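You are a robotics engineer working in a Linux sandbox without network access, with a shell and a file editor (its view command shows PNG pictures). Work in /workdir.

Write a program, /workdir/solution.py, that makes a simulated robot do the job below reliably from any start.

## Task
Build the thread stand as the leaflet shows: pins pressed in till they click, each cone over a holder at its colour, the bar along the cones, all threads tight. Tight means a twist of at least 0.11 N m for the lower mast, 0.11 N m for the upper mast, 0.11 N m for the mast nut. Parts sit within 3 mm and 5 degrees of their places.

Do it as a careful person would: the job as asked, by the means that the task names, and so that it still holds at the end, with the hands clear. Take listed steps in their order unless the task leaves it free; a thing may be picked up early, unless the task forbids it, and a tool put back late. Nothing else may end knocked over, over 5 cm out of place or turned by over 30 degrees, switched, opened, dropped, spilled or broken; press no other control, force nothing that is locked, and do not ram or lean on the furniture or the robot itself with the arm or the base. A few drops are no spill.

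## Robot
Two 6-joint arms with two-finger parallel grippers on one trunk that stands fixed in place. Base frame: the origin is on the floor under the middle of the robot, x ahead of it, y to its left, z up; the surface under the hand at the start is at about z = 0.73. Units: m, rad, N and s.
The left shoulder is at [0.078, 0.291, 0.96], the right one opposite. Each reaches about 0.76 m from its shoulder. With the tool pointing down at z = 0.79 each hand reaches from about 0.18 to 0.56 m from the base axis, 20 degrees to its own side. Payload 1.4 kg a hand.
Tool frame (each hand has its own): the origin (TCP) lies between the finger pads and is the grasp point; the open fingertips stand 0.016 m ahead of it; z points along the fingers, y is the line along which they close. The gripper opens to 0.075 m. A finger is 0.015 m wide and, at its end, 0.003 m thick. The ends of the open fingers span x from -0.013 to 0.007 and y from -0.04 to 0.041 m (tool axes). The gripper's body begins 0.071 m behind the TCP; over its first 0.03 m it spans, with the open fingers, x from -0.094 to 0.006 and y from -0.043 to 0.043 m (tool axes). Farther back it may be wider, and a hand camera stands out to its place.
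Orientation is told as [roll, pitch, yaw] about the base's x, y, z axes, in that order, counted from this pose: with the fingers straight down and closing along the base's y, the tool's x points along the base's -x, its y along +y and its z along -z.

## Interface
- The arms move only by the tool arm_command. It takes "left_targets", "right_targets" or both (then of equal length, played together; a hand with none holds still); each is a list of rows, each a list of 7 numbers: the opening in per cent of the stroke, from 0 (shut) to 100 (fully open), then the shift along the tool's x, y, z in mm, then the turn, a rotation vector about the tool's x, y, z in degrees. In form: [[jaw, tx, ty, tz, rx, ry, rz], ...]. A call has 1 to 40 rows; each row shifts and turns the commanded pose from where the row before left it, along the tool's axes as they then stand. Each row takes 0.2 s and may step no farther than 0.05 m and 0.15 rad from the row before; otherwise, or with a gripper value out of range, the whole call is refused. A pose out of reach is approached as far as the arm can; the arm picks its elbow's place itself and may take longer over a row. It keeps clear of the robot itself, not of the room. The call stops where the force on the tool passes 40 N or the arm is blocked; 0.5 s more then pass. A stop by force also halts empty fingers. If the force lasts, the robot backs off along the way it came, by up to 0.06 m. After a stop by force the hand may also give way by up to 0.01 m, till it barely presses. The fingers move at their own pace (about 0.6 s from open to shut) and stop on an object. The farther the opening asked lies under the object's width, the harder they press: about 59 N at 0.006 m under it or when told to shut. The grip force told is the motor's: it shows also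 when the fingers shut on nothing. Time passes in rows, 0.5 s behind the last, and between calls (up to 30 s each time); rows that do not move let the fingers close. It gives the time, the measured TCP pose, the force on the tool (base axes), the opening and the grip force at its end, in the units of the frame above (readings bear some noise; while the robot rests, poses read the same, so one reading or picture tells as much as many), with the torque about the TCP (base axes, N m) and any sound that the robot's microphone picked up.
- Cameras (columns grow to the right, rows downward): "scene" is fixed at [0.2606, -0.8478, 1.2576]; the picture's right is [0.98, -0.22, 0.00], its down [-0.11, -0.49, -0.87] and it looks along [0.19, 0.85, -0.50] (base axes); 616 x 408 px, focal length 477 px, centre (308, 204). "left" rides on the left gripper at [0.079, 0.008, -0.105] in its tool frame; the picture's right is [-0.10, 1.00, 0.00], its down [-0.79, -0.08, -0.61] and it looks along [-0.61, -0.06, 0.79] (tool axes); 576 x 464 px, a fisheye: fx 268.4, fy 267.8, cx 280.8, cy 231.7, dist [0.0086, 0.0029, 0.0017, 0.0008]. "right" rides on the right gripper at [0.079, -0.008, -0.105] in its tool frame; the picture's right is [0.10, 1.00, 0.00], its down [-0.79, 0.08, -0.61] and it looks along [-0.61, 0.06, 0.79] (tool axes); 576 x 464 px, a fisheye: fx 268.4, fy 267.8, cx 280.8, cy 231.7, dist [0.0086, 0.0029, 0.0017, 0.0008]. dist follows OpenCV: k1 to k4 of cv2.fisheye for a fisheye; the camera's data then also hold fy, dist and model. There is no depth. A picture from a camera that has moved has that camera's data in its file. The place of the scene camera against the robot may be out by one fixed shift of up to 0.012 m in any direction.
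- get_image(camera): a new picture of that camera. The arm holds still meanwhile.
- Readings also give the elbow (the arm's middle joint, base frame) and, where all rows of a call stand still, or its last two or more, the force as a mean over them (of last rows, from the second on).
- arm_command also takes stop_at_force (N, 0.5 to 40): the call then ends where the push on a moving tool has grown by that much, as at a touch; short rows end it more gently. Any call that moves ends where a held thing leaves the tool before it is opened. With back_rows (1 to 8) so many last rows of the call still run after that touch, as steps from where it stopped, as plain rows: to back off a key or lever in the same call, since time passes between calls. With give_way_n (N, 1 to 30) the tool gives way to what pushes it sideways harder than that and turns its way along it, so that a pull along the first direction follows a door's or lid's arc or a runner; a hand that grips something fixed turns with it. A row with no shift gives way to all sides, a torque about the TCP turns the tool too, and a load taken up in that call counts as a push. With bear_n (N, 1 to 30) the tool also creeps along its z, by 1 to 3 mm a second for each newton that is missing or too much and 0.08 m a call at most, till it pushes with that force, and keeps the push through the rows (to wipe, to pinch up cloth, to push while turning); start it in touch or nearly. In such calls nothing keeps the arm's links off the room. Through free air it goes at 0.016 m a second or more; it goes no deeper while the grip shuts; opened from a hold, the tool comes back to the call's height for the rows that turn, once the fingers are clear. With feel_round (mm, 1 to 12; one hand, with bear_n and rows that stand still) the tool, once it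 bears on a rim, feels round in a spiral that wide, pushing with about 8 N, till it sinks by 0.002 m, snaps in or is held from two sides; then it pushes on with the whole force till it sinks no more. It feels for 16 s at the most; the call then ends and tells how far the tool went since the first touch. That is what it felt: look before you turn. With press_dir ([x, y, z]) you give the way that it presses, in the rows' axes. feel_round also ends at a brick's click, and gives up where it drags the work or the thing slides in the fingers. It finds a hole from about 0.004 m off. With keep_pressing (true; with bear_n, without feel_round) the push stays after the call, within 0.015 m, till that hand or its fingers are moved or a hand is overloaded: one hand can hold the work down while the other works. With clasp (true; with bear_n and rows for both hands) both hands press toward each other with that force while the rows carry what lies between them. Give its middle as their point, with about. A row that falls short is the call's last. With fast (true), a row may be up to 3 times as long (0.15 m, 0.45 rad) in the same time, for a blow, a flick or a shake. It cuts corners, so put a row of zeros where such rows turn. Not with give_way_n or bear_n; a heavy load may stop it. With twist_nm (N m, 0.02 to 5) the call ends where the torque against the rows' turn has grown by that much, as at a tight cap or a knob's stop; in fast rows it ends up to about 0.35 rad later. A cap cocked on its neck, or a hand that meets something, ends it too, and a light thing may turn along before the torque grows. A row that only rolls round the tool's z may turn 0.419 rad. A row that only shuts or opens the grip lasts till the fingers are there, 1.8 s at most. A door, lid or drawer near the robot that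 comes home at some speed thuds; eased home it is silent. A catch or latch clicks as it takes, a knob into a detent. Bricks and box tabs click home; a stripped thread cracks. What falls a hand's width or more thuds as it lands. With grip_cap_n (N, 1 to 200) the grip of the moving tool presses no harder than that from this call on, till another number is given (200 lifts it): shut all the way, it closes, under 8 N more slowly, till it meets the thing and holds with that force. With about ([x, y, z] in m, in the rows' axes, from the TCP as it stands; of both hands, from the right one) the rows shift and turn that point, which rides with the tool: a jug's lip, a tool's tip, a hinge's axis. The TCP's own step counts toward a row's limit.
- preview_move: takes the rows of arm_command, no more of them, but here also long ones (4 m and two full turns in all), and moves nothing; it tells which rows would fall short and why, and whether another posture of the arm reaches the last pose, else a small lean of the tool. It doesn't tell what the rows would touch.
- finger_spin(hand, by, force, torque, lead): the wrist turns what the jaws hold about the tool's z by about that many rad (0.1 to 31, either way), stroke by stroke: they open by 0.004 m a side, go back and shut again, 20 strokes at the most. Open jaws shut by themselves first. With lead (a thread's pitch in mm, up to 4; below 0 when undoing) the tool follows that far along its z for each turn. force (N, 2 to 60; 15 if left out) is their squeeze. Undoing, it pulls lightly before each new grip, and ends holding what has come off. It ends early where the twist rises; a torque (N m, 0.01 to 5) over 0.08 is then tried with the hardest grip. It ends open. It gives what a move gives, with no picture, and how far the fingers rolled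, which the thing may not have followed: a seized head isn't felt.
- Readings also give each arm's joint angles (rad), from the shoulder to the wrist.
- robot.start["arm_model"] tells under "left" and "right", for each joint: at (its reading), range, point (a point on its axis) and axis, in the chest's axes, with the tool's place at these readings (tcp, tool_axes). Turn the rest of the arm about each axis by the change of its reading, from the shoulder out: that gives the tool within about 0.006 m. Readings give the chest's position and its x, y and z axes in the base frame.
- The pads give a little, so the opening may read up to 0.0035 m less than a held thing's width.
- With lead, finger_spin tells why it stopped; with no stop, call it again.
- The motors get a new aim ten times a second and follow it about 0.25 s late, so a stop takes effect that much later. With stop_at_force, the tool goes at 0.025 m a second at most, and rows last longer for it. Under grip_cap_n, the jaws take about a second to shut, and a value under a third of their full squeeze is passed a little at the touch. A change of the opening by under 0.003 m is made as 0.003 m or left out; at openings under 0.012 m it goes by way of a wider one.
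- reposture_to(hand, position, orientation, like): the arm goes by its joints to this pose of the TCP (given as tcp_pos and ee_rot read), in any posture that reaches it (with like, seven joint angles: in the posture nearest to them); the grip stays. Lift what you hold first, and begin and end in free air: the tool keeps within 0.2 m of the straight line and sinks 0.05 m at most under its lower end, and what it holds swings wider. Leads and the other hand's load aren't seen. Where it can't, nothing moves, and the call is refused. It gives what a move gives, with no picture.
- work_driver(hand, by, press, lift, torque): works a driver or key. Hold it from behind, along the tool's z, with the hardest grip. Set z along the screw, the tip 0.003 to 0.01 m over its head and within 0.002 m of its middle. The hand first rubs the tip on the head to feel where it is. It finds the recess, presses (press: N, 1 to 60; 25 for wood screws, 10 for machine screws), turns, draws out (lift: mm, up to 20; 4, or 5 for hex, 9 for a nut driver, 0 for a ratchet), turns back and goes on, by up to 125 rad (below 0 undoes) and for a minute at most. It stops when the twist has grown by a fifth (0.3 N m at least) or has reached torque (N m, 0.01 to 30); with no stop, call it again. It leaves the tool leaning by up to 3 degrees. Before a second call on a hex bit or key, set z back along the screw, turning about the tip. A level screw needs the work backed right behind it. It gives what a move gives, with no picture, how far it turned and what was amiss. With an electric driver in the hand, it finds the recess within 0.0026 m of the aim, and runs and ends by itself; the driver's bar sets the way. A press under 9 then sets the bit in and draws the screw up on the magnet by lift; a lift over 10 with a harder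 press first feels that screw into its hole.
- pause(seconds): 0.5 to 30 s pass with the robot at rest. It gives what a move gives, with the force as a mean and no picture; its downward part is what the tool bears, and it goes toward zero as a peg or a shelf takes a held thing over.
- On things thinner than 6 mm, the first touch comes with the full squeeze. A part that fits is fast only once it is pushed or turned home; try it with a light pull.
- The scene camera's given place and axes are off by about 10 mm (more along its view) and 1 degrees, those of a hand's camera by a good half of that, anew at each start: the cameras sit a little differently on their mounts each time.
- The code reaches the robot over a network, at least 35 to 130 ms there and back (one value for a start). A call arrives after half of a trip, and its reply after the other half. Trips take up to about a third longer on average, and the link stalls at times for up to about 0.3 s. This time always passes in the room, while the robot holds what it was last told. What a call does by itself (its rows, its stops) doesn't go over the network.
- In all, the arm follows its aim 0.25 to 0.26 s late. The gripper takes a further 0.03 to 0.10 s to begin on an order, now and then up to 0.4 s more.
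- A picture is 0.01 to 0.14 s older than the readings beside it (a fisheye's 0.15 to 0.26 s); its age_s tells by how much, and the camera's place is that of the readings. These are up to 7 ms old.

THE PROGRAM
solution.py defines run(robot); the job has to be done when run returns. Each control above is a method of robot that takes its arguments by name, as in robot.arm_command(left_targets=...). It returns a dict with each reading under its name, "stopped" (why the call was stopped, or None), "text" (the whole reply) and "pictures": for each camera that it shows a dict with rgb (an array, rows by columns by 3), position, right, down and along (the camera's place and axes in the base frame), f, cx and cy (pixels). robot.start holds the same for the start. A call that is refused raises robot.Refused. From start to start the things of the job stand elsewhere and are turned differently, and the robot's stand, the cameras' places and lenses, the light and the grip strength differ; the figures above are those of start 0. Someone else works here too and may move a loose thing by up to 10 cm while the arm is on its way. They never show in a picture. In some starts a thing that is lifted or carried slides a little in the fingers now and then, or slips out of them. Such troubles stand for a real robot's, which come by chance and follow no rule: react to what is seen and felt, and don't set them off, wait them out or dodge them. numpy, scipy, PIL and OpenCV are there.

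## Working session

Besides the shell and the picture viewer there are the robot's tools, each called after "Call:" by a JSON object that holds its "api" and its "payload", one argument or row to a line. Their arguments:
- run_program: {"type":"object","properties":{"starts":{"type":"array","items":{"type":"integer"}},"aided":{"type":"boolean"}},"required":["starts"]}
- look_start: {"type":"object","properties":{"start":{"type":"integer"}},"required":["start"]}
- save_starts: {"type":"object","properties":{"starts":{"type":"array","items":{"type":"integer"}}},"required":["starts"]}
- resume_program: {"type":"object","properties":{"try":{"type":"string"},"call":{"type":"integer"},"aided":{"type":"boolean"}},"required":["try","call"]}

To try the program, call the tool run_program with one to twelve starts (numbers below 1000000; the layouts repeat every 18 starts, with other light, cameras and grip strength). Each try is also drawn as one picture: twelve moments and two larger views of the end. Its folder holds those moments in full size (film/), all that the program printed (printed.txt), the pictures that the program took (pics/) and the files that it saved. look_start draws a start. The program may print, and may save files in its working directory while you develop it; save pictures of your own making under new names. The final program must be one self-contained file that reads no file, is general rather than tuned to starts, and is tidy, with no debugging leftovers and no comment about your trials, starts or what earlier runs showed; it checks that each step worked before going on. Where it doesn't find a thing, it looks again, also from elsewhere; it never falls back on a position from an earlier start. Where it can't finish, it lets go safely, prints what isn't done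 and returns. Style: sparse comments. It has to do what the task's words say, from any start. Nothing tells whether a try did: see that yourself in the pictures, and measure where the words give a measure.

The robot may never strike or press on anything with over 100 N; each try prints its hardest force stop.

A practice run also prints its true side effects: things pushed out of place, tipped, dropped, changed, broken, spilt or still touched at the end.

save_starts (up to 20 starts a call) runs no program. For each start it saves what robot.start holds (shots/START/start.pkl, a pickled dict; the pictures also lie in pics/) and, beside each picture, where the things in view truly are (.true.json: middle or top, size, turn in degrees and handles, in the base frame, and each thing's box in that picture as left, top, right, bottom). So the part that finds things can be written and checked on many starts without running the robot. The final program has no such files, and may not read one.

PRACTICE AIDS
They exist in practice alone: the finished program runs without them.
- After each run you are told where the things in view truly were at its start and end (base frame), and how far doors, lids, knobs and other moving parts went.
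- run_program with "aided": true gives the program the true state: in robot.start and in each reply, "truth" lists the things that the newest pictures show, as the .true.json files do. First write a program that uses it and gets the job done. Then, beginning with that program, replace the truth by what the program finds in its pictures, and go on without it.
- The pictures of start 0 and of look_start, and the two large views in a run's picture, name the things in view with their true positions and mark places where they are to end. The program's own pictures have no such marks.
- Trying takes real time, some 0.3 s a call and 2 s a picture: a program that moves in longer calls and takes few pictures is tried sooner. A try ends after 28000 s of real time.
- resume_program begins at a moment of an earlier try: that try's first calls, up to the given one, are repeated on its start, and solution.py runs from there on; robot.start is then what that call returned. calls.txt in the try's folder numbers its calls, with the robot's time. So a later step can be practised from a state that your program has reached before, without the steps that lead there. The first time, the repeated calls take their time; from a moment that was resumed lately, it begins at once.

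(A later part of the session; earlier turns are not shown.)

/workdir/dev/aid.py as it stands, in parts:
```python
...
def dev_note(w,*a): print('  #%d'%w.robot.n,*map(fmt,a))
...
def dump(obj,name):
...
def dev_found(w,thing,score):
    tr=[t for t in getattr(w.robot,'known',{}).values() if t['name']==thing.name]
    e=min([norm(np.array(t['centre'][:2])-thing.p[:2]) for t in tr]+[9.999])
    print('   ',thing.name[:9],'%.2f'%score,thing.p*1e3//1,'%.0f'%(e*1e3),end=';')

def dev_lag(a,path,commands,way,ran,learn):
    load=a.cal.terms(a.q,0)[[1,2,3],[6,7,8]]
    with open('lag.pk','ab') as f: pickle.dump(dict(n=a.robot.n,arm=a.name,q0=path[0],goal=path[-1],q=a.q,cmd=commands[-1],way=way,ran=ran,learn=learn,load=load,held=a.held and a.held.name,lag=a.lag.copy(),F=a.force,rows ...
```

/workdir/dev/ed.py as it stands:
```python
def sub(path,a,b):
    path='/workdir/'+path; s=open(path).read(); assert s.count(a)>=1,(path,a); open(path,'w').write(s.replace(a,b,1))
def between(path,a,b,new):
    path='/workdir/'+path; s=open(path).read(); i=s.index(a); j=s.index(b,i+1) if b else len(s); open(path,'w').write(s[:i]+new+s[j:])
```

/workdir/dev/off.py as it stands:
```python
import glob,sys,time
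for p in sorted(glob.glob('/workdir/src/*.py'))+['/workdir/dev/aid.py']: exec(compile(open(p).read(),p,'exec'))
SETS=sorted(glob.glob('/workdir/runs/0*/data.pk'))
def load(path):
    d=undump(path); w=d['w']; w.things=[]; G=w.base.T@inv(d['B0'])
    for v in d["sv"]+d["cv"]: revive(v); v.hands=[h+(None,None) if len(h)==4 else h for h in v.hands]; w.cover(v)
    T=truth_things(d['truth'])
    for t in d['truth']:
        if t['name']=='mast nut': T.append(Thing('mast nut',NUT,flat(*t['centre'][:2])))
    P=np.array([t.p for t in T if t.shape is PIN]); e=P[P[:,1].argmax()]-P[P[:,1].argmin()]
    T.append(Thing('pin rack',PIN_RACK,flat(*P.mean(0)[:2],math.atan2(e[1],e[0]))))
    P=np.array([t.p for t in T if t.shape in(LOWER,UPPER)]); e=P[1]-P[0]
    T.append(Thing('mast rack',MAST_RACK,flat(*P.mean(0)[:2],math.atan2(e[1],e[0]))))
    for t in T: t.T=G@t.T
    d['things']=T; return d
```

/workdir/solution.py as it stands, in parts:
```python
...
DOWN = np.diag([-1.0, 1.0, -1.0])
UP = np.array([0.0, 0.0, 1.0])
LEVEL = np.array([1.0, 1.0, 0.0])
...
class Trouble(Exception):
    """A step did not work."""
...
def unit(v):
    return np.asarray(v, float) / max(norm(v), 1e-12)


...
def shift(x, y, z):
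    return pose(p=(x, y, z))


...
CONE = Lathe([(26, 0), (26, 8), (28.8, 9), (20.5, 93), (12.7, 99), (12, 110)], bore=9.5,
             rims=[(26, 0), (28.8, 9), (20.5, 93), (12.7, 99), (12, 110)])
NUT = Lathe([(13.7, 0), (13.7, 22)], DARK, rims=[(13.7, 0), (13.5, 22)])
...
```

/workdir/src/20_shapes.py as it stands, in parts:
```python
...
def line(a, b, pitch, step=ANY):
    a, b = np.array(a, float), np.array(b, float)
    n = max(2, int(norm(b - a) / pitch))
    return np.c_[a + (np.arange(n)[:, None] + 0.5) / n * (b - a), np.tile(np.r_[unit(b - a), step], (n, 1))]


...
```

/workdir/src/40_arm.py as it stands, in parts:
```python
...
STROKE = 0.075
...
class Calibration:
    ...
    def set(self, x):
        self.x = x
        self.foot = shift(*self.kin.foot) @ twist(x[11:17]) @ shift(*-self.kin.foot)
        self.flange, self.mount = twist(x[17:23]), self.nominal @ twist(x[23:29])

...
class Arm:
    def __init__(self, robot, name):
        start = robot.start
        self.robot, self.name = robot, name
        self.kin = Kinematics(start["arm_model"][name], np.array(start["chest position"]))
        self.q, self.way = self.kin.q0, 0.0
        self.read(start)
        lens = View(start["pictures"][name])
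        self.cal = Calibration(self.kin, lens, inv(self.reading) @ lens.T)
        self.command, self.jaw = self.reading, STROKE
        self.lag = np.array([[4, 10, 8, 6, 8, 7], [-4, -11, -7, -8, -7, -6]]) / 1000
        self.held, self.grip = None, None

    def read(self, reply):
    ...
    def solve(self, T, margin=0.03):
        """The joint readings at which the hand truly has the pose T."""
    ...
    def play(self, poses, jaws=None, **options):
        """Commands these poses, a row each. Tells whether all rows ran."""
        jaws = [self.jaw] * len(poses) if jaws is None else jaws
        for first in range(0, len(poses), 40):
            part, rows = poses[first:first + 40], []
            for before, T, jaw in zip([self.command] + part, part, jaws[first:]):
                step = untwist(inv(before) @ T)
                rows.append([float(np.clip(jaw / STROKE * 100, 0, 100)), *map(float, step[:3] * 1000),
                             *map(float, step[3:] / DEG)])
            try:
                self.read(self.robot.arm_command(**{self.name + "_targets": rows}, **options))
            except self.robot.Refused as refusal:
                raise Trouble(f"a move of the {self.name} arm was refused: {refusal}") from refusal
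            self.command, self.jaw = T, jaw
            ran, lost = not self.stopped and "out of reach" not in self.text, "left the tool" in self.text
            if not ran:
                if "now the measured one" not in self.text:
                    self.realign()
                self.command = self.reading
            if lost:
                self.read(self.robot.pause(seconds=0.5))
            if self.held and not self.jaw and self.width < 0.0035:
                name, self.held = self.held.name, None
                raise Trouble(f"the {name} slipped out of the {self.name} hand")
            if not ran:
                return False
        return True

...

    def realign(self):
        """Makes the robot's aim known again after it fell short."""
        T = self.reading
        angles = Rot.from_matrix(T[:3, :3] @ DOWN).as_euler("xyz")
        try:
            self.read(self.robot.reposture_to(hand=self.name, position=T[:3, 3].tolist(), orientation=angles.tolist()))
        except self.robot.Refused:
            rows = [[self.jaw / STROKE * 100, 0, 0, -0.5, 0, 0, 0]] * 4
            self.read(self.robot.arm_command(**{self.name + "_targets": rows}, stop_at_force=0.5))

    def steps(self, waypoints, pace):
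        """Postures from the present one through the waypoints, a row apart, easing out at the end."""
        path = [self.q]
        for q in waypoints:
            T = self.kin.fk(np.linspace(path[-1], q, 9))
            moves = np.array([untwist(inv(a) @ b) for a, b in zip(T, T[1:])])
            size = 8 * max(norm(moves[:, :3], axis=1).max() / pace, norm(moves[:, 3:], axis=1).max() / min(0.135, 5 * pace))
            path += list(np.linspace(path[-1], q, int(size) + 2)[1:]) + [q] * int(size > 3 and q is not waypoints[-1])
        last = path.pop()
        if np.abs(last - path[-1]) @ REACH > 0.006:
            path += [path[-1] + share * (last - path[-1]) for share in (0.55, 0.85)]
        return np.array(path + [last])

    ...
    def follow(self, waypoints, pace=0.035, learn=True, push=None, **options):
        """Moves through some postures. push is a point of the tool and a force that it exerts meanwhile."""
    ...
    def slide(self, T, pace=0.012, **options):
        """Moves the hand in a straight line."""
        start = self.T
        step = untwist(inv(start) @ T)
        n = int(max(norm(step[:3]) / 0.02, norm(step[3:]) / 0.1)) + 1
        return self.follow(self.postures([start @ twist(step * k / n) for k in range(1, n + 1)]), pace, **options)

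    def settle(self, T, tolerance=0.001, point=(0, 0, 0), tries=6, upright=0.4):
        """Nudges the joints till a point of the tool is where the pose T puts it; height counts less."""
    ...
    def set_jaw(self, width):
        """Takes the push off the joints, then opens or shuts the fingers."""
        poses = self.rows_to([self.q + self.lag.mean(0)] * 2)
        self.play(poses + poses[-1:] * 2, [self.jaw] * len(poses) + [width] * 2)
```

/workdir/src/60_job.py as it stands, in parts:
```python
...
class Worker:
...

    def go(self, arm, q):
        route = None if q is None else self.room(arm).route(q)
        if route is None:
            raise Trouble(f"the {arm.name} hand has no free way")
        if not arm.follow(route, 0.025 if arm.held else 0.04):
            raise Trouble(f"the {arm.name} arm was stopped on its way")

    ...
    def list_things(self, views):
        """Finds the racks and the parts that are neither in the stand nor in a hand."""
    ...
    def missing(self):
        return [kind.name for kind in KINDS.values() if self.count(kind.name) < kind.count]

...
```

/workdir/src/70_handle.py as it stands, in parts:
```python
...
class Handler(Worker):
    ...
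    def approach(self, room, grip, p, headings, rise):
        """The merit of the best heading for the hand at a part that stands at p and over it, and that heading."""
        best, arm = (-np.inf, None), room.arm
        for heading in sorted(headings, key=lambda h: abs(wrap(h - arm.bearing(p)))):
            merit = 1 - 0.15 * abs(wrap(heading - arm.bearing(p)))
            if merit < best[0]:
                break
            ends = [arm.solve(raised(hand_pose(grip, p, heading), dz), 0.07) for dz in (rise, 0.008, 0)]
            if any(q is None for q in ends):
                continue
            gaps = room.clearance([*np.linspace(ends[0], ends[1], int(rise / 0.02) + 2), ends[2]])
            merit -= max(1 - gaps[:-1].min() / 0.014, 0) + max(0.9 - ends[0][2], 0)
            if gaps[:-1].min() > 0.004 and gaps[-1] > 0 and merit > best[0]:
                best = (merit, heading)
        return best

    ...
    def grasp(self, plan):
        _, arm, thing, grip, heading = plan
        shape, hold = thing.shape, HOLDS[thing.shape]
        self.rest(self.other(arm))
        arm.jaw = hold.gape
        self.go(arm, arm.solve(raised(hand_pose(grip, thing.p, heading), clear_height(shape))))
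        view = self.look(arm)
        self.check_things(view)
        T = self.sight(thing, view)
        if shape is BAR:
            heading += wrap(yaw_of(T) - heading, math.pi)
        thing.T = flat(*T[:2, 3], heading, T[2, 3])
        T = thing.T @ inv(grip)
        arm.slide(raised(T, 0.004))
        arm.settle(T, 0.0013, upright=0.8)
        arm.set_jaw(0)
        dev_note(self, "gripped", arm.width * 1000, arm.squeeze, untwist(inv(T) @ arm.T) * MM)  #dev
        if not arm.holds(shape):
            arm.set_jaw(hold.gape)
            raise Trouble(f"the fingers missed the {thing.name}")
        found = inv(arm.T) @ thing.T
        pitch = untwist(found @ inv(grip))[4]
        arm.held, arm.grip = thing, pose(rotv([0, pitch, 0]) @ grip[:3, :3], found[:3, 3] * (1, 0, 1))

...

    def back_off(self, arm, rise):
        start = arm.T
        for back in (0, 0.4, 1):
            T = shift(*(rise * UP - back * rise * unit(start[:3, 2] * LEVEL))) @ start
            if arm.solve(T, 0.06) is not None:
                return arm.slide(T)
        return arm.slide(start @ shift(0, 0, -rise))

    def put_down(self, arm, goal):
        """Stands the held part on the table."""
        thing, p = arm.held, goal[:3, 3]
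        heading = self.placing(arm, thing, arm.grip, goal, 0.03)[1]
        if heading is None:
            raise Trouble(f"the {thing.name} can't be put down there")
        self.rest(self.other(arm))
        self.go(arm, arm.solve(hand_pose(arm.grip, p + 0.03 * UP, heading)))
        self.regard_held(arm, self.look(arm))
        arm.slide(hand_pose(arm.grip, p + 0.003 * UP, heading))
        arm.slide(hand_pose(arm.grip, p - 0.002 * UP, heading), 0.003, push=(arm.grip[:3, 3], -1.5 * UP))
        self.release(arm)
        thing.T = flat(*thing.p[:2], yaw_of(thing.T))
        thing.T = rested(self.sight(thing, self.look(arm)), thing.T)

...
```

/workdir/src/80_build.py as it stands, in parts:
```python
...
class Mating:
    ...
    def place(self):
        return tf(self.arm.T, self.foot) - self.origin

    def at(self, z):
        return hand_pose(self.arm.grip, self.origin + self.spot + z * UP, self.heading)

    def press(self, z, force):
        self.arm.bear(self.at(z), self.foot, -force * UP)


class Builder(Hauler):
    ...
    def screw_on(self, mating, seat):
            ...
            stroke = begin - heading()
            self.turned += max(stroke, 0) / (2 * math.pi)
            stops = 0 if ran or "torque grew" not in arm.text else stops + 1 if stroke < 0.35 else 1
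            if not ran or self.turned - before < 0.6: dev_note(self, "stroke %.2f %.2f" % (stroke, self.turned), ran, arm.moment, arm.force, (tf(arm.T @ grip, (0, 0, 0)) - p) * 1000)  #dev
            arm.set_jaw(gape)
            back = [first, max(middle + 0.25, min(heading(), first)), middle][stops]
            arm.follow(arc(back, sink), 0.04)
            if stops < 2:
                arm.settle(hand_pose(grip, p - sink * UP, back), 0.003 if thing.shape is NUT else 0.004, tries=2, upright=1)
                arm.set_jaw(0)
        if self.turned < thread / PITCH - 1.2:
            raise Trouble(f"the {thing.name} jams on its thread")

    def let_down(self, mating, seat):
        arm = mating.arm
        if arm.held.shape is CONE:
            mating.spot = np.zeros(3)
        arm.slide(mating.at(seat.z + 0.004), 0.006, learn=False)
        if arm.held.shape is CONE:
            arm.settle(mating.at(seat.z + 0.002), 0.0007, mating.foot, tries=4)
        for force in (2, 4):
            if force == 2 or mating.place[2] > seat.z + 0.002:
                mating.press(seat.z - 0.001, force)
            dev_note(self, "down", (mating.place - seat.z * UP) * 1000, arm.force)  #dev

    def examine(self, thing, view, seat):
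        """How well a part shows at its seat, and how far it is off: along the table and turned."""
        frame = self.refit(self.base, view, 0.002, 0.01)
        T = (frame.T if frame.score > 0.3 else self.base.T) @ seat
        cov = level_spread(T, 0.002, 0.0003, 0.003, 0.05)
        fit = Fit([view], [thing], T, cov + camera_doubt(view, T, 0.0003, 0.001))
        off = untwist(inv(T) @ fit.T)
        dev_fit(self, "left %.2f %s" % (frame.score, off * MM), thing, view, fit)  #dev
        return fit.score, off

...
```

```bash
cd /workdir && cat > dev/t31.py <<'EOF'
import pickle,sys,numpy as np,glob
np.set_printoptions(precision=1,suppress=True,linewidth=200)
def load(f):
    out=[]
    with open(f,'rb') as fh:
        while True:
            try: out.append(pickle.load(fh))
            except EOFError: return out
if __name__=='__main__':
  for run in sys.argv[1:]:
    D=load(run+'/lag.pk')
    for arm in('left','right'):
        R=[d for d in D if d['arm']==arm and d['ran'] and d['learn']]
        print(run,arm,len(R))
        for j in range(6):
            rows=[d for d in R if d['way'][j]!=0 and abs(d['q'][j]-d['q0'][j])>.002]
            y=np.array([d['cmd'][j]-d['q'][j] for d in rows])*1e3; s=np.array([d['way'][j] for d in rows])
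            old=np.array([d['lag'][0 if d['way'][j]>0 else 1][j] for d in rows])*1e3
            L=np.array([d['load'][j-1] if j in(1,2,3) else 0 for d in rows]); big=np.array([d['rows']>3 for d in rows])*1.
            held=np.array([bool(d['held']) and 'thread cone' in d['held'] for d in rows])*1.
            res=[]
            for A in (np.c_[s*0+1,s],np.c_[s*0+1,s,L,s*abs(L)],np.c_[s*0+1,s,L,s*abs(L),s*big,held]):
                c=np.linalg.lstsq(A,y,rcond=None)[0]; r=y-A@c; res.append('%.1f/%.1f'%(r.std(),1.48*np.median(abs(r))))
            print('  J%d n%d old %.1f/%.1f'%(j+1,len(y),(y-old).std(),1.48*np.median(abs(y-old))),res,c,'load',L.min().round(1),L.max().round(1))
EOF
python3 dev/t31.py runs/033_start104 runs/033_start5
```

```text
runs/033_start104 left 162
  J1 n90 old 2.8/2.1 ['2.7/2.4', '2.7/2.4', '2.7/2.4'] [ 0.6  4.8  0.   0.  -0.3  0. ] load 0 0
  J2 n120 old 11.1/6.0 ['13.9/8.3', '13.4/7.2', '12.6/7.8'] [  5.9  16.8  -0.7   0.8 -11.7   0. ] load 2.4 14.2
  J3 n125 old 18.0/9.2 ['23.4/8.6', '22.8/9.1', '21.8/12.3'] [-29.4  45.8   4.8  -3.8 -17.3   0. ] load 3.5 7.0
  J4 n134 old 13.6/8.1 ['19.4/11.1', '19.3/12.9', '19.3/12.9'] [-8.8  1.4  2.1  2.5 -0.3  0. ] load -0.0 2.0
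  J5 n109 old 5.6/3.4 ['7.1/7.3', '7.1/7.3', '7.0/6.8'] [-1.9 11.2  0.   0.  -2.8  0. ] load 0 0
  J6 n106 old 5.0/3.2 ['10.7/11.3', '10.7/11.3', '10.7/12.0'] [-6.4  6.6  0.   0.  -2.1  0. ] load 0 0
runs/033_start104 right 117
  J1 n82 old 4.1/3.7 ['3.8/3.5', '3.8/3.5', '3.8/3.6'] [-1.6  8.3  0.   0.  -1.7  3.8] load 0 0
  J2 n97 old 4.8/4.3 ['5.4/5.5', '4.9/4.7', '4.8/4.4'] [-2.6  3.7 -0.7  0.9 -0.7  6.7] load 2.1 14.5
  J3 n100 old 8.3/7.3 ['10.0/11.4', '9.6/11.3', '9.3/11.1'] [-25.2  22.1   5.5  -1.5  -6.6  -2.8] load 4.5 6.9
  J4 n108 old 6.5/7.0 ['6.3/6.5', '5.8/6.7', '5.7/6.5'] [ 2.6  6.9 -4.8  1.4 -0.9  0.2] load 0.1 1.9
  J5 n89 old 4.4/3.8 ['3.9/3.7', '3.9/3.7', '3.9/3.5'] [-2.   5.   0.   0.   1.3 -0.7] load 0 0
  J6 n83 old 4.3/4.3 ['3.6/3.6', '3.6/3.6', '3.5/3.5'] [-2.4  6.2  0.   0.  -2.   0. ] load 0 0
runs/033_start5 left 236
  J1 n107 old 3.1/2.3 ['3.1/2.2', '3.1/2.2', '3.0/2.0'] [-1.1  8.4  0.   0.  -3.3 -1.3] load 0 0
  J2 n160 old 9.8/5.8 ['12.0/8.4', '11.6/7.5', '11.4/7.6'] [ 8.6 11.7 -0.9  0.6 -3.9  9.9] load 2.8 15.1
  J3 n168 old 18.4/9.1 ['26.3/11.4', '26.0/12.4', '25.3/13.2'] [-19.8  38.7   4.   -3.5 -12.9 -26.2] load 4.1 6.9
  J4 n187 old 10.7/8.8 ['16.0/12.7', '15.8/12.9', '15.8/12.6'] [-7.7 -1.3 -2.7  4.6 -0.4 11.5] load -0.0 1.9
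  J5 n145 old 4.7/3.7 ['6.4/6.9', '6.4/6.9', '6.4/6.7'] [-4.8  8.   0.   0.  -0.7 -9.2] load 0 0
  J6 n147 old 5.1/4.0 ['8.4/10.0', '8.4/10.0', '8.1/8.8'] [ -5.6   4.    0.    0.   -1.1 -11.1] load 0 0
runs/033_start5 right 171
  J1 n77 old 2.2/2.1 ['2.2/2.3', '2.2/2.3', '2.2/2.3'] [ 0.9  4.3  0.   0.   0.3 -0.6] load 0 0
  J2 n130 old 5.1/4.5 ['5.4/4.4', '4.2/3.6', '3.9/3.8'] [-3.7  2.8  0.2  1.2 -0.7 -4.3] load 2.8 14.8
  J3 n115 old 8.3/7.2 ['7.3/6.5', '7.3/6.3', '7.2/6.4'] [-4.4 14.9  0.1 -0.7 -1.2 -2.8] load 4.9 7.0
  J4 n137 old 7.0/6.0 ['6.9/6.3', '6.5/6.5', '5.7/6.0'] [-0.5  8.3 -1.8  1.4 -3.1 -8.1] load 0.1 1.9
  J5 n97 old 3.0/3.0 ['3.0/2.9', '3.0/2.9', '3.0/2.8'] [ 0.   5.6 -0.   0.   1.4 -0.5] load 0 0
  J6 n107 old 3.5/3.4 ['3.3/3.7', '3.3/3.7', '3.1/2.9'] [ 1.2  5.9  0.   0.   0.2 -3.3] load 0 0
```

```bash
cd /workdir && cat > dev/t32.py <<'EOF'
exec(open('/workdir/dev/t31.py').read().split("if __name__")[0])
import cv2
ims=[]
for run in sys.argv[1:]:
    D=load(run+'/lag.pk')
    for arm in('left','right'):
        im=np.full((6*110,470,3),255,np.uint8); N=D[-1]['n']
        for j in range(6):
            y0=55+110*j; cv2.line(im,(0,y0),(470,y0),(200,200,200)); cv2.line(im,(0,y0+55),(470,y0+55),(0,0,0))
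            for d in D:
                if d['arm']!=arm: continue
                x=int(d['n']/N*465)
                if not d['ran']: cv2.line(im,(x,y0-55),(x,y0+55),(0,200,0))
                elif d['learn'] and d['way'][j] and abs(d['q'][j]-d['q0'][j])>.002:
                    cv2.circle(im,(x,int(y0-np.clip((d['cmd'][j]-d['q'][j])*1e3,-54,54))),1,(0,0,255) if d['way'][j]>0 else (255,0,0),-1)
        cv2.putText(im,run[5:]+arm+' N=%d'%N,(5,12),0,.45,(0,0,0)); im[:,-1]=0; ims.append(im)
cv2.imwrite('v/a.png',np.hstack(ims))
EOF
python3 dev/t32.py runs/033_start104 runs/033_start5
```

```text
(no output)
```

View /workdir/v/a.png

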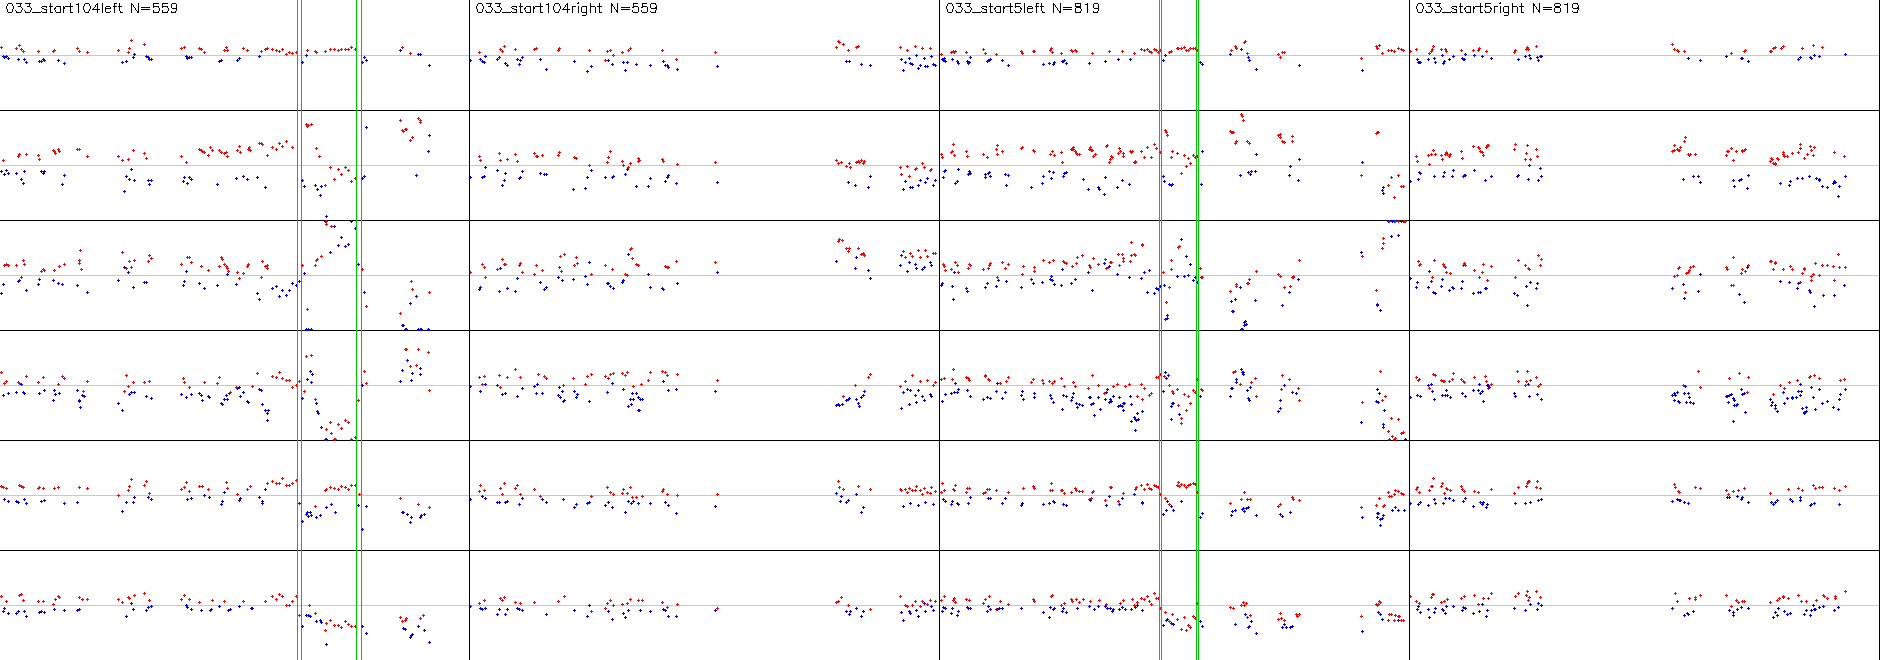

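```bash
cd /workdir && cat > /tmp/p4.py <<'EOF'
exec(open('/workdir/dev/ed.py').read())
sub('src/40_arm.py','''                if "now the measured one" not in self.text:
                    self.realign()
                self.command = self.reading
''','''                self.command, self.adrift = self.reading, True
                if "now the measured one" not in self.text and not lost:
                    self.realign()
''')
between('src/40_arm.py','    def realign(self):','    def steps(','''    def realign(self):
        """Makes the robot's aim known again: rows count from it, and a stop leaves it only near the reading."""
        T = self.reading
        angles = Rot.from_matrix(T[:3, :3] @ DOWN).as_euler("xyz")
        try:
            self.read(self.robot.reposture_to(hand=self.name, position=T[:3, 3].tolist(), orientation=angles.tolist(),
                                              like=np.insert(self.q, 2, 0).tolist()))
            self.command, self.adrift = T, False
        except self.robot.Refused:
            rows = [[self.jaw / STROKE * 100, 0, 0, -0.5, 0, 0, 0]] * 4
            self.read(self.robot.arm_command(**{self.name + "_targets": rows}, stop_at_force=0.5))
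            self.command = self.reading
            dev_note(self, "reposture refused")  #dev

''')
sub('src/40_arm.py','self.command, self.jaw = self.reading, STROKE','self.command, self.adrift, self.jaw = self.reading, True, STROKE')
sub('src/60_job.py','''    def go(self, arm, q):
''','''    def go(self, arm, q):
        if arm.adrift:
            arm.realign()
''')
between('src/70_handle.py','    def back_off(','    def put_down','''    def back_off(self, arm, rise):
        start, ahead = arm.T, unit(arm.T[:3, 2] * LEVEL)
        for way in (UP, UP - 0.4 * ahead, UP - ahead, -start[:3, 2]):
            path = [arm.solve(shift(*(share * rise * way)) @ start, 0.05) for share in (0.25, 0.5, 0.75, 1)]
            if path[-1] is not None:
                return arm.follow([q for q in path if q is not None], 0.012)
        return arm.follow([arm.q + arm.kin.sign * (0, -2 * rise, 0, 0, 0, 0)], 0.012)

''')
sub('src/70_handle.py','''        arm.settle(T, 0.0013, upright=0.8)
        arm.set_jaw(0)''','''        if arm.settle(T, 0.0013, tries=8, upright=0.8) > 0.005:
            raise Trouble(f"the {arm.name} hand doesn't get to the {thing.name}")
        arm.set_jaw(0)''')
sub('src/70_handle.py','''            merit -= max(1 - gaps[:-1].min() / 0.014, 0) + max(0.9 - ends[0][2], 0)
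            if gaps[:-1].min() > 0.004 and gaps[-1] > 0 and merit > best[0]:''','''            merit -= max(1 - gaps[:-1].min() / 0.014, 0) + max(0.9 - ends[0][2], 0)
            if min(gaps[:-1].min() - 0.004, gaps[-1]) > (-0.005 if arm.held else 0) and merit > best[0]:''')
between('src/80_build.py','    def let_down(','    def examine(','''    def let_down(self, mating, seat):
        """Lowers a part to its seat; a cone has play there, and is let go just over it with its axis on the pin's."""
        arm, cone = mating.arm, mating.arm.held.shape is CONE
        if cone:
            mating.spot = np.zeros(3)
        arm.slide(mating.at(seat.z + 0.004), 0.006, learn=cone)
        if cone:
            arm.settle(mating.at(seat.z + 0.002), 0.0006, mating.foot)
        for force, slack in ((2, 0.0035 if cone else -1), (4, 0.0035 if cone else 0.002)):
            if mating.place[2] > seat.z + slack:
                mating.press(seat.z - 0.001, force)
        dev_note(self, "down", (mating.place - seat.z * UP) * 1000, arm.force)  #dev

''')
sub('src/80_build.py','0.003 if thing.shape is NUT else 0.004, tries=2, upright=1)','0.003 if thing.shape is NUT else 0.004, tries=4, upright=1)')
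sub('dev/aid.py','''    print('   ',thing.name[:9],'%.2f'%score,thing.p*1e3//1,'%.0f'%(e*1e3),end=';')''','''    print('   ',thing.name[:9],'%.2f'%score,thing.p*1e3//1,'%.0f'%(e*1e3),end=';')
import builtins
class Quiet:
    """keeps the tool's reply short: everything goes to log.out"""
    f=None
def print(*a,**k):
    if Quiet.f is None: Quiet.f=open('out.txt','a') if LIVE else sys.stdout
    builtins.print(*a,**k,file=Quiet.f,flush=True)
    if LIVE and a and str(a[0]).startswith(('Trouble','Giving','Not fit','The thread','The hands')): builtins.print(*a)
LIVE=sys.argv[0].endswith(('solution.py','robot_link.py'))''')
EOF
python3 /tmp/p4.py; python3 dev/build.py aid.py
```

```text
(no output)
```

Call:
{"api": "run_program", "payload": {
  "starts": [108,109],
  "aided": true
}}

```text
start 108: the program ran to its end; ended at 409 s after 219 calls; force stops 0; side effects: cone bar is still touched; picture: runs/034_start108/film.png
truly, at the start (base frame, m): cone stand base middle [0.63, -0.038, 0.749], turned 85.0 degrees; cone holder middle [0.468, 0.385, 0.748], turned 102.0 degrees; brown thread cone middle [0.496, -0.423, 0.785], turned -168.0 degrees; cone holder middle [0.334, 0.197, 0.748], turned -62.0 degrees; blue thread cone middle [0.327, -0.35, 0.785], turned 153.0 degrees; cone holder middle [0.296, 0.125, 0.748], turned -77.0 degrees; black thread cone middle [0.56, -0.321, 0.785], turned -21.0 degrees; cone holder middle [0.342, -0.003, 0.748], turned -175.0 degrees; red thread cone middle [0.393, -0.447, 0.785], turned 16.0 degrees; thread guide bar middle [0.432, -0.061, 0.736], turned -84.0 degrees; spool pin middle [0.47, 0.312, 0.776], turned -14.0 degrees; spool pin middle [0.46, 0.269, 0.776], turned -14.0 degrees; spool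 pin middle [0.449, 0.227, 0.776], turned -14.0 degrees; spool pin middle [0.439, 0.184, 0.776], turned -14.0 degrees; lower mast middle [0.551, 0.269, 0.807], turned 25.0 degrees; upper mast middle [0.576, 0.215, 0.804], turned 25.0 degrees
truly, at the end (base frame, m): cone stand base middle [0.441, -0.064, 0.749], turned 87.0 degrees; cone holder middle [0.468, 0.385, 0.748], turned 102.0 degrees; brown thread cone middle [0.496, -0.423, 0.785], turned -168.0 degrees; cone holder middle [0.334, 0.197, 0.748], turned -62.0 degrees; blue thread cone middle [0.327, -0.35, 0.785], turned 153.0 degrees; cone holder middle [0.296, 0.125, 0.748], turned -77.0 degrees; black thread cone middle [0.56, -0.321, 0.785], turned -21.0 degrees; cone holder middle [0.342, -0.003, 0.748], turned -175.0 degrees; red thread cone middle [0.393, -0.447, 0.785], turned 16.0 degrees; thread guide bar middle [0.366, 0.351, 1.035], turned 8.0 degrees; spool pin middle [0.47, 0.312, 0.776], turned -14.0 degrees; spool pin middle [0.46, 0.269, 0.776], turned -14.0 degrees; spool pin middle [0.449, 0.227, 0.776], turned -14.0 degrees; spool pin middle [0.439, 0.184, 0.776], turned -14.0 degrees; lower mast middle [0.551, 0.269, 0.807], turned 25.0 degrees; upper mast middle [0.576, 0.215, 0.804], turned 25.0 degrees
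Trouble: the mast nut has been moved.
Trouble: there is no free spot for the thread guide bar.
Trouble: there is no free spot for the thread guide bar.
Trouble: there is no free spot for the thread guide bar.
Trouble: there is no free spot for the thread guide bar.
Trouble: there is no free spot for the thread guide bar.
Trouble: there is no free spot for the thread guide bar.
Giving up: trying again didn't help.
The hands are not at rest: there is no free spot for the thread guide bar.
Not fitted: all parts.

start 109: the program ran to its end; ended at 1297 s after 650 calls; force stops 0; side effects: none; picture: runs/034_start109/film.png
truly, at the start (base frame, m): cone stand base middle [0.573, -0.108, 0.749], turned -111.0 degrees; cone holder middle [0.427, 0.403, 0.748], turned -145.0 degrees; brown thread cone middle [0.496, -0.491, 0.785], turned 34.0 degrees; cone holder middle [0.352, 0.305, 0.748], turned 179.0 degrees; blue thread cone middle [0.336, -0.23, 0.785], turned -135.0 degrees; cone holder middle [0.386, 0.181, 0.748], turned -84.0 degrees; black thread cone middle [0.43, -0.385, 0.785], turned 168.0 degrees; cone holder middle [0.366, 0.099, 0.748], turned 7.0 degrees; red thread cone middle [0.331, -0.43, 0.785], turned -6.0 degrees; thread guide bar middle [0.415, -0.163, 0.736], turned -87.0 degrees; spool pin middle [0.465, 0.307, 0.776], turned -5.0 degrees; spool pin middle [0.461, 0.263, 0.776], turned -5.0 degrees; spool pin middle [0.457, 0.219, 0.776], turned -5.0 degrees; spool pin middle [0.453, 0.175, 0.776], turned -5.0 degrees; lower mast middle [0.667, 0.216, 0.807], turned 14.0 degrees; upper mast middle [0.681, 0.157, 0.804], turned 14.0 degrees
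truly, at the end (base frame, m): cone stand base middle [0.438, -0.072, 0.749], turned -118.0 degrees; cone holder middle [0.473, -0.018, 0.767], turned 103.0 degrees; brown thread cone middle [0.51, 0.053, 0.804], turned 110.0 degrees; blue thread cone middle [0.318, -0.302, 0.785], turned -150.0 degrees; cone holder middle [0.413, -0.132, 0.767], turned -69.0 degrees; black thread cone middle [0.43, -0.385, 0.785], turned 168.0 degrees; cone holder middle [0.376, -0.203, 0.767], turned -28.0 degrees; red thread cone middle [0.331, -0.43, 0.785], turned -6.0 degrees; thread guide bar middle [0.549, -0.077, 0.736], turned -120.0 degrees; spool pin middle [0.376, -0.203, 0.777], turned -58.0 degrees; spool pin middle [0.412, -0.132, 0.777], turned -44.0 degrees; spool pin middle [0.473, -0.017, 0.777], turned -25.0 degrees; lower mast middle [0.443, -0.075, 0.818], turned -21.0 degrees; upper mast middle [0.443, -0.075, 0.925], turned -15.0 degrees; mast nut middle [0.6, -0.361, 0.741], turned -140.0 degrees; pin block middle [0.458, 0.241, 0.744], turned -95.0 degrees
Trouble: the left arm was stopped on its way.
Trouble: the left arm was stopped on its way.
Trouble: the left arm was stopped on its way.
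Trouble: the left arm was stopped on its way.
Trouble: the left arm was stopped on its way.
Trouble: the left arm was stopped on its way.
Giving up: trying again didn't help.
Not fitted: blue thread cone, black thread cone, red thread cone, thread guide bar, mast nut.
```

```bash
cd /workdir && cut -c1-330 runs/034_start108/out.txt | grep -v "pull" | head -40; echo ======; sed -n '/MARK s10/,$p' runs/034_start109/out.txt | grep -v "^    " | cut -c1-300 | head -40; python3 dev/t31.py runs/034_start109
```

```text
  #20 base l0.57/0.38 l0.74/0.42 l0.77/0.44 l0.71/0.43 r0.75/0.41 r0.82/0.40 r0.79/0.37 r0.79/0.47
  #46 misfits [1.54 4.03 1.38 1.07 0.75 0.91 0.95 1.88 0.32 0.74 0.76 1.49 0.44 1.61 0.42 0.47 0.33 0.67 0.34]
  #64 base found 0.78 [ 1.25 -0.4  -0.07  0.03 -0.03  0.02]
    brown thr 0.81 [ 512. -417.  730.] 18;    blue thre 0.80 [ 340. -347.  730.] 14;    black thr 0.78 [ 575. -313.  730.] 18;    red threa 0.86 [ 409. -443.  730.] 17;    thread gu 0.78 [441. -54. 730.] 11;    pin block 0.49 [455. 255. 730.] 9999;    peg board 0.49 [564. 252. 730.] 9999;    lower mas 0.86 [551. 278. 746.] 10;  

MARK bearings t=0 checkpoint bearings call 64 real 62 cpu 22
  #64 site [ 0.44 -0.06  0.73] ['mast nut', 'thread guide bar']
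  #64 aside mast nut 1.56 1 (array([0.35, 0.08, 0.73]), 0.0, 'right')
Trouble: the mast nut has been moved.
   at check_things:1397 < grasp:1508 < pick:1527 < set_aside:1649 < draw_in:1732 < persist:2028 # 66
   truth []
  #85 base found 0.77 [-0.45 -0.47 -0.35 -0.01  0.02 -0.05]
    brown thr 0.81 [ 512. -417.  730.] 18;    blue thre 0.81 [ 341. -347.  730.] 15;    black thr 0.77 [ 574. -312.  730.] 17;    red threa 0.84 [ 409. -442.  730.] 17;    thread gu 0.79 [441. -55. 730.] 12;    pin block 0.49 [455. 255. 730.] 9999;    peg board 0.47 [565. 251. 730.] 9999;    lower mas 0.85 [552. 278. 746.] 10;  
  #85 site [ 0.44 -0.06  0.73] ['mast nut', 'thread guide bar']
  #85 aside mast nut 1.47 1 (array([ 0.5 , -0.3 ,  0.73]), 0.0, 'right')
  #87 sight mast nut [-2.59 -0.38  0.29  0.01 -0.    0.01] score 0.52 n 56 share 1.00 
  #90 gripped 26.60 59.00 [0.85 0.4  0.37 0.18 0.27 0.04]
  #93 held -2.1 -0.4 mast nut [-0.15  0.1  -0.35  0.   -0.2   0.  ] score 0.64 n 34 share 0.62 ([0.486, -0.304], 0.758, 177.0, 0)
  #98 sight mast nut [-2.32  0.09 -0.33 -0.    0.03  0.  ] score 0.53 n 55 share 1.00 ([0.488, -0.307], 0.73, 176.0, 0)
  #98 bar arms [np.float64(1.497942798909816), np.float64(1.24366420902644)] [np.float64(1.5243407085047127), np.float64(1.459430174564425)]
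  #101 sight thread guide bar [-1.14  1.9   1.06  0.02  0.12 -0.3 ] score 0.91 n 135 share 0.85 ([0.432, -0.061], 0.73, -84.0, 0)
  #104 gripped 16.70 59.00 [-0.48 -0.   -0.78 -0.52 -0.04  0.2 ]
  #108 sight cone stand base [-1.08  1.21 -0.4   0.02  0.09  0.02] score 0.69 n 256 share 0.81 ([0.63, -0.038], 0.73, 85.0, 0)
  #127 sight cone stand base [0.25 0.48 0.28 0.01 0.05 1.52] score 0.72 n 257 share 0.81 ([0.538, -0.051], 0.73, 86.0, 0)
  #129 sight cone stand base [-0.58 -1.09 -0.05  0.04 -0.02 -0.08] score 0.77 n 241 share 0.76 ([0.538, -0.051], 0.73, 86.0, 0)
  #147 sight cone stand base [ 3.35 -4.83  0.76 -0.07 -0.02  1.48] score 0.79 n 277 share 0.88 ([0.441, -0.064], 0.73, 87.0, 0)
  #147 aside thread guide bar -inf 0 False
Trouble: there is no free spot for the thread guide bar.
   at set_aside:1647 < park_bar:1760 < persist:2028 # 147
   truth []
  #156 base found 0.81 [-0.76  0.17  0.26 -0.03  0.08 -0.05]
    brown thr 0.82 [ 512. -416.  730.] 18;    blue thre 0.85 [ 341. -347.  730.] 15;    black thr 0.78 [ 575. -313.  730.] 18;    red threa 0.85 [ 409. -442.  730.] 18;    pin block 0.39 [449. 232. 730.] 16;    peg board 0.55 [564. 252. 730.] 10;    lower mas 0.87 [551. 279. 746.] 11;    upper mas 0.58 [577. 225. 746.] 11;    sp
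  #162 base found 0.81 [ 0.13 -0.27  0.04 -0.04  0.05 -0.11]
    brown thr 0.83 [ 512. -416.  730.] 18;    blue thre 0.86 [ 341. -347.  730.] 15;    black thr 0.79 [ 574. -312.  730.] 17;    red threa 0.86 [ 409. -442.  730.] 18;    pin block 0.46 [454. 254. 730.] 6;    peg board 0.55 [564. 252. 730.] 10;    lower mas 0.86 [551. 279. 746.] 11;    upper mas 0.58 [577. 225. 746.] 10;    spo
  #162 aside thread guide bar -inf 0 False
Trouble: there is no free spot for the thread guide bar.
   at set_aside:1647 < park_bar:1760 < persist:2028 # 162
   truth []
  #171 base found 0.81 [ 0.2   0.54  0.38 -0.01  0.02  0.09]
    brown thr 0.81 [ 513. -417.  730.] 18;    blue thre 0.86 [ 341. -347.  730.] 14;    black thr 0.78 [ 575. -312.  730.] 18;    red threa 0.85 [ 409. -443.  730.] 17;    pin block 0.46 [454. 254. 730.] 7;    peg board 0.56 [564. 252. 730.] 11;    lower mas 0.87 [550. 279. 746.] 11;    upper mas 0.61 [577. 226. 746.] 11;    spo
======
MARK s10 brown thread cone t=0 checkpoint s10 call 500 real 515 cpu 55
  #500 plan 1.63 ('right', 'brown thread cone', 0.6200000000000001, np.float64(-0.6712396411136392))
  #503 sight brown thread cone [-1.78 -0.41  0.84 -0.11 -0.05 -0.01] score 0.66 n 177 share 1.00 ([0.496, -0.491], 0.73, 34.0, 0)
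  #507 gripped 45.20 55.50 [-0.26 -0.11 -0.56 -0.03 -0.18  0.1 ]
  #510 held -0.8 0.8 brown thread cone [-0.35  0.19  1.    0.01  0.17  0.  ] score 0.63 n 118 share 0.81 ([0.509, 0.053], 0.841, 110.0, 1)
  #510 sight cone stand base [ 0.17 -1.5  -0.17  0.   -0.03  0.05] score 0.72 n 97 share 0.37 ([0.438, -0.072], 0.73, -118.0, 0)
  #513 peck 0 [0. 0.] [-0.67 -1.14] -9.03 0.60
  #519 down [ 0.27 -0.09  1.39] [-2.2 -0.7 -1.1]
  #522 left 0.79 [-0.4   0.44  0.17  0.05  0.01 -0.01] brown thread cone [-0.17 -1.34  0.29  0.01  0.07 -0.01] score 0.63 n 170 share 0.97 ([0.51, 0.053], 0.749, 110.0, 0)

MARK s11 blue thread cone t=0 checkpoint s11 call 522 real 534 cpu 57
  #522 plan 1.31 ('left', 'blue thread cone', 0.8599999999999999, np.float64(-1.1604366336604213))
# 524 left hand out of reach, approached as far as the arm can: row 24 (row 24: the arm would meet the other arm; short by 0.013 m and 0.035 rad)
Trouble: the left arm was stopped on its way.
   at go:1142 < grasp:1506 < pick:1527 < bring:1885 < mount:1968 < persist:2028 # 525
   truth []
  #546 base found 0.80 [ 0.1  -0.41 -0.6   0.02  0.04  0.18]
  #546 plan 1.31 ('left', 'blue thread cone', 0.8599999999999999, np.float64(-1.160217683347109))
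# 548 left hand out of reach, approached as far as the arm can: row 24 (row 24: the arm would meet the other arm; short by 0.008 m and 0.017 rad)
Trouble: the left arm was stopped on its way.
   at go:1142 < grasp:1506 < pick:1527 < bring:1885 < mount:1968 < persist:2028 # 549
   truth []
  #570 base found 0.79 [ 0.29 -0.27 -0.86  0.03  0.04 -0.  ]
  #570 plan 1.31 ('left', 'blue thread cone', 0.8599999999999999, np.float64(-1.1606335342474825))
# 572 left hand out of reach, approached as far as the arm can: row 24 (row 24: the arm would meet the other arm; short by 0.008 m and 0.017 rad)
Trouble: the left arm was stopped on its way.
   at go:1142 < grasp:1506 < pick:1527 < bring:1885 < mount:1968 < persist:2028 # 573
   truth []
  #594 base found 0.79 [-0.07  0.26 -0.63  0.02  0.04 -0.03]
  #594 plan 1.31 ('left', 'blue thread cone', 0.8599999999999999, np.float64(-1.1600156931226488))
# 596 left hand out of reach, approached as far as the arm can: row 24 (row 24: the arm would meet the other arm; short by 0.006 m and 0.017 rad)
Trouble: the left arm was stopped on its way.
   at go:1142 < grasp:1506 < pick:1527 < bring:1885 < mount:1968 < persist:2028 # 597
   truth []
  #618 base found 0.79 [-0.12 -0.1  -0.42  0.01  0.02  0.1 ]
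  #618 plan 1.31 ('left', 'blue thread cone', 0.8599999999999999, np.float64(-1.1604627121887172))
# 620 left hand out of reach, approached as far as the arm can: row 24 (row 24: the arm would meet the other arm; short by 0.006 m and 0.017 rad)
Trouble: the left arm was stopped on its way.
   at go:1142 < grasp:1506 < pick:1527 < bring:1885 < mount:1968 < persist:2028 # 621
   truth []
runs/034_start109 left 206
  J1 n109 old 2.5/2.3 ['2.7/2.5', '2.7/2.5', '2.7/2.5'] [1.7 3.3 0.  0.  1.5 0. ] load 0 0
  J2 n146 old 5.7/4.5 ['7.0/6.6', '6.0/4.3', '5.9/4.1'] [-2.9 -0.6 -0.1  1.2  2.3  0. ] load 1.7 14.5
  J3 n149 old 9.6/7.4 ['10.7/6.4', '10.6/6.4', '10.5/6.8'] [ 8.2 -7.2 -1.4  2.3  4.6  0. ] load 3.6 6.9
  J4 n173 old 8.7/6.2 ['8.7/5.8', '8.4/6.6', '8.4/6.8'] [ 2.8  5.6 -5.2  0.8  1.6  0. ] load 0.0 1.9
  J5 n127 old 5.0/4.3 ['5.1/4.3', '5.1/4.3', '5.0/4.5'] [0.4 4.4 0.  0.  2.  0. ] load 0 0
  J6 n146 old 4.9/3.5 ['5.3/4.2', '5.3/4.2', '5.2/4.1'] [1.5 5.2 0.  0.  2.4 0. ] load 0 0
runs/034_start109 right 116
  J1 n78 old 3.4/2.9 ['3.1/2.7', '3.1/2.7', '3.1/2.6'] [-1.5  5.2  0.   0.   0.6 -0.7] load 0 0
  J2 n105 old 4.2/4.5 ['4.8/3.9', '4.0/3.3', '3.9/3.3'] [-4.5  6.5 -0.2  0.9 -2.4 -0.6] load 0.4 13.3
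  J3 n100 old 5.8/5.3 ['6.5/6.2', '6.0/6.2', '5.7/6.0'] [-13.   -3.2   3.7   2.4  -2.    7.4] load 4.1 6.4
  J4 n106 old 5.6/4.0 ['6.7/5.4', '5.8/5.4', '4.6/4.6'] [ -0.8   6.6  -4.8   4.3  -2.9 -12. ] load -0.2 1.5
  J5 n78 old 3.6/4.1 ['3.2/3.4', '3.2/3.4', '3.2/3.2'] [-1.3  8.7  0.   0.  -1.   0.4] load 0 0
  J6 n89 old 3.9/3.7 ['4.0/3.4', '4.0/3.4', '3.9/3.4'] [-1.9  7.  -0.   0.   0.6 -1.8] load 0 0
```

```bash
cd /workdir && ls -d runs/025* runs/026* | tr '\n' ' '; ls runs/*/data.pk | wc -l; cat > dev/t33.py <<'EOF'
exec(open('/workdir/dev/off.py').read())
def dev_note(*a): pass
def dev_found(*a): pass
out={}
for path in SETS:
    st=int(path.split('start')[1].split('/')[0])
    d=load(path); w=d['w']; W=Builder.__new__(Builder); W.__dict__.update(w.__dict__)
    W.things=[W.base]; W.pending=None; W.base.shape.filled=set()
    W.list_things(d['sv'])
    print(st,st%18,W.missing(),W.base.shape.order,flush=True)
    if not W.missing(): out[st%18]=dict(things=[(t.name,t.T) for t in W.things],order=W.base.shape.order,start=st)
pickle.dump(out,open('/workdir/dev/layouts.pk','wb')); print(sorted(out))
EOF
python3 dev/t33.py
```

```text
runs/025_start18 runs/025_start23 runs/026_start19 runs/026_start20 runs/026_start21 runs/026_start22 runs/026_start25 runs/026_start26 runs/026_start29 runs/026_start35 10Traceback (most recent call last):
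  File "/workdir/dev/t33.py", line 10, in <module>
    print(st,st%18,W.missing(),W.base.shape.order,flush=True)
    ~~~~~^^^^^^^^^^^^^^^^^^^^^^^^^^^^^^^^^^^^^^^^^^^^^^^^^^^^
  File "/workdir/dev/aid.py", line 134, in print
    builtins.print(*a,**k,file=Quiet.f,flush=True)
    ~~~~~~~~~~~~~~^^^^^^^^^^^^^^^^^^^^^^^^^^^^^^^^
TypeError: print() got multiple values for keyword argument 'flush'
```

```bash
cd /workdir && sed -i 's/builtins.print(\*a,\*\*k,file=Quiet.f,flush=True)/builtins.print(*a,**{**k,"file":Quiet.f,"flush":True})/' dev/aid.py && python3 dev/t33.py; cat dev/lay.py | head -30; ls shots
```

```text
18 0 [] ('brown', 'blue', 'black', 'red')
23 5 [] ('brown', 'blue', 'black', 'red')
19 1 [] ('brown', 'blue', 'black', 'red')
20 2 [] ('brown', 'blue', 'black', 'red')
21 3 [] ('brown', 'blue', 'black', 'red')
22 4 [] ('brown', 'blue', 'black', 'red')
25 7 [] ('brown', 'blue', 'black', 'red')
26 8 [] ('brown', 'blue', 'black', 'red')
29 11 [] ('brown', 'blue', 'black', 'red')
35 17 [] ('brown', 'blue', 'black', 'red')
[0, 1, 2, 3, 4, 5, 7, 8, 11, 17]
import json, numpy as np, cv2, pickle
def things(s):
    T={}
    for cam in ['scene','left','right']:
        for t in json.load(open(f'/workdir/shots/{s}/pics/000_{cam}.true.json'))['things']:
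            T[(t['name'],tuple(t['centre']))]=t
    return list(T.values())
if __name__=='__main__':
  ims=[]
  names=set()
  for s in range(18):
    im=np.full((400,500,3),255,np.uint8)
    def P(x,y): return (int(250-y*400),int(400-x*400))
    for t in things(s):
        names.add(t['name'])
        x,y,z=t['centre']
        r=((P(x,y)),(t['size'][1]*400,t['size'][0]*400),-t['yaw'])
        col={'red':(0,0,255),'blu':(255,0,0),'bro':(30,70,130),'bla':(0,0,0),'thr':(0,200,255),'mas':(255,0,255),'low':(0,0,0),'upp':(150,150,150)}.get(t['name'][:3],(0,150,0))
        cv2.polylines(im,[cv2.boxPoints(r).astype(np.int32)],True,col,2)
    d=pickle.load(open(f'/workdir/shots/{s}/start.pkl','rb'))
    for h in ['left','right']:
        p=d['arm_model'][h]['point'][0]
        cv2.circle(im,P(p[0],p[1]),4,(0,0,0),-1)
        cv2.circle(im,P(p[0],p[1]),int(.6*400),(200,200,200),1)
    cv2.putText(im,str(s),(10,30),0,1,(0,0,0),2)
    cv2.rectangle(im,(0,0),(499,399),(0,0,0))
    ims.append(im)
    print(s,[ (t['centre'],t['yaw']) for t in things(s) if t['name'] in('cone stand base','mast nut','lower mast')],d['chest position'],d['arm_model']['left']['point'][0], d['pictures']['scene']['position'], round(d['pictures']['scene']['f']),d['pictures']['left']['f'],d['pictures']['left']['rgb'].shape)
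  ims+= [np.full((400,500,3),255,np.uint8)]*2
  cv2.imwrite('/workdir/v/lay.png',np.vstack([np.hstack(ims[4*i:4*i+4]) for i in range(5)]))
0
1
10
11
12
13
14
15
16
17
2
3
4
5
6
7
8
9
```

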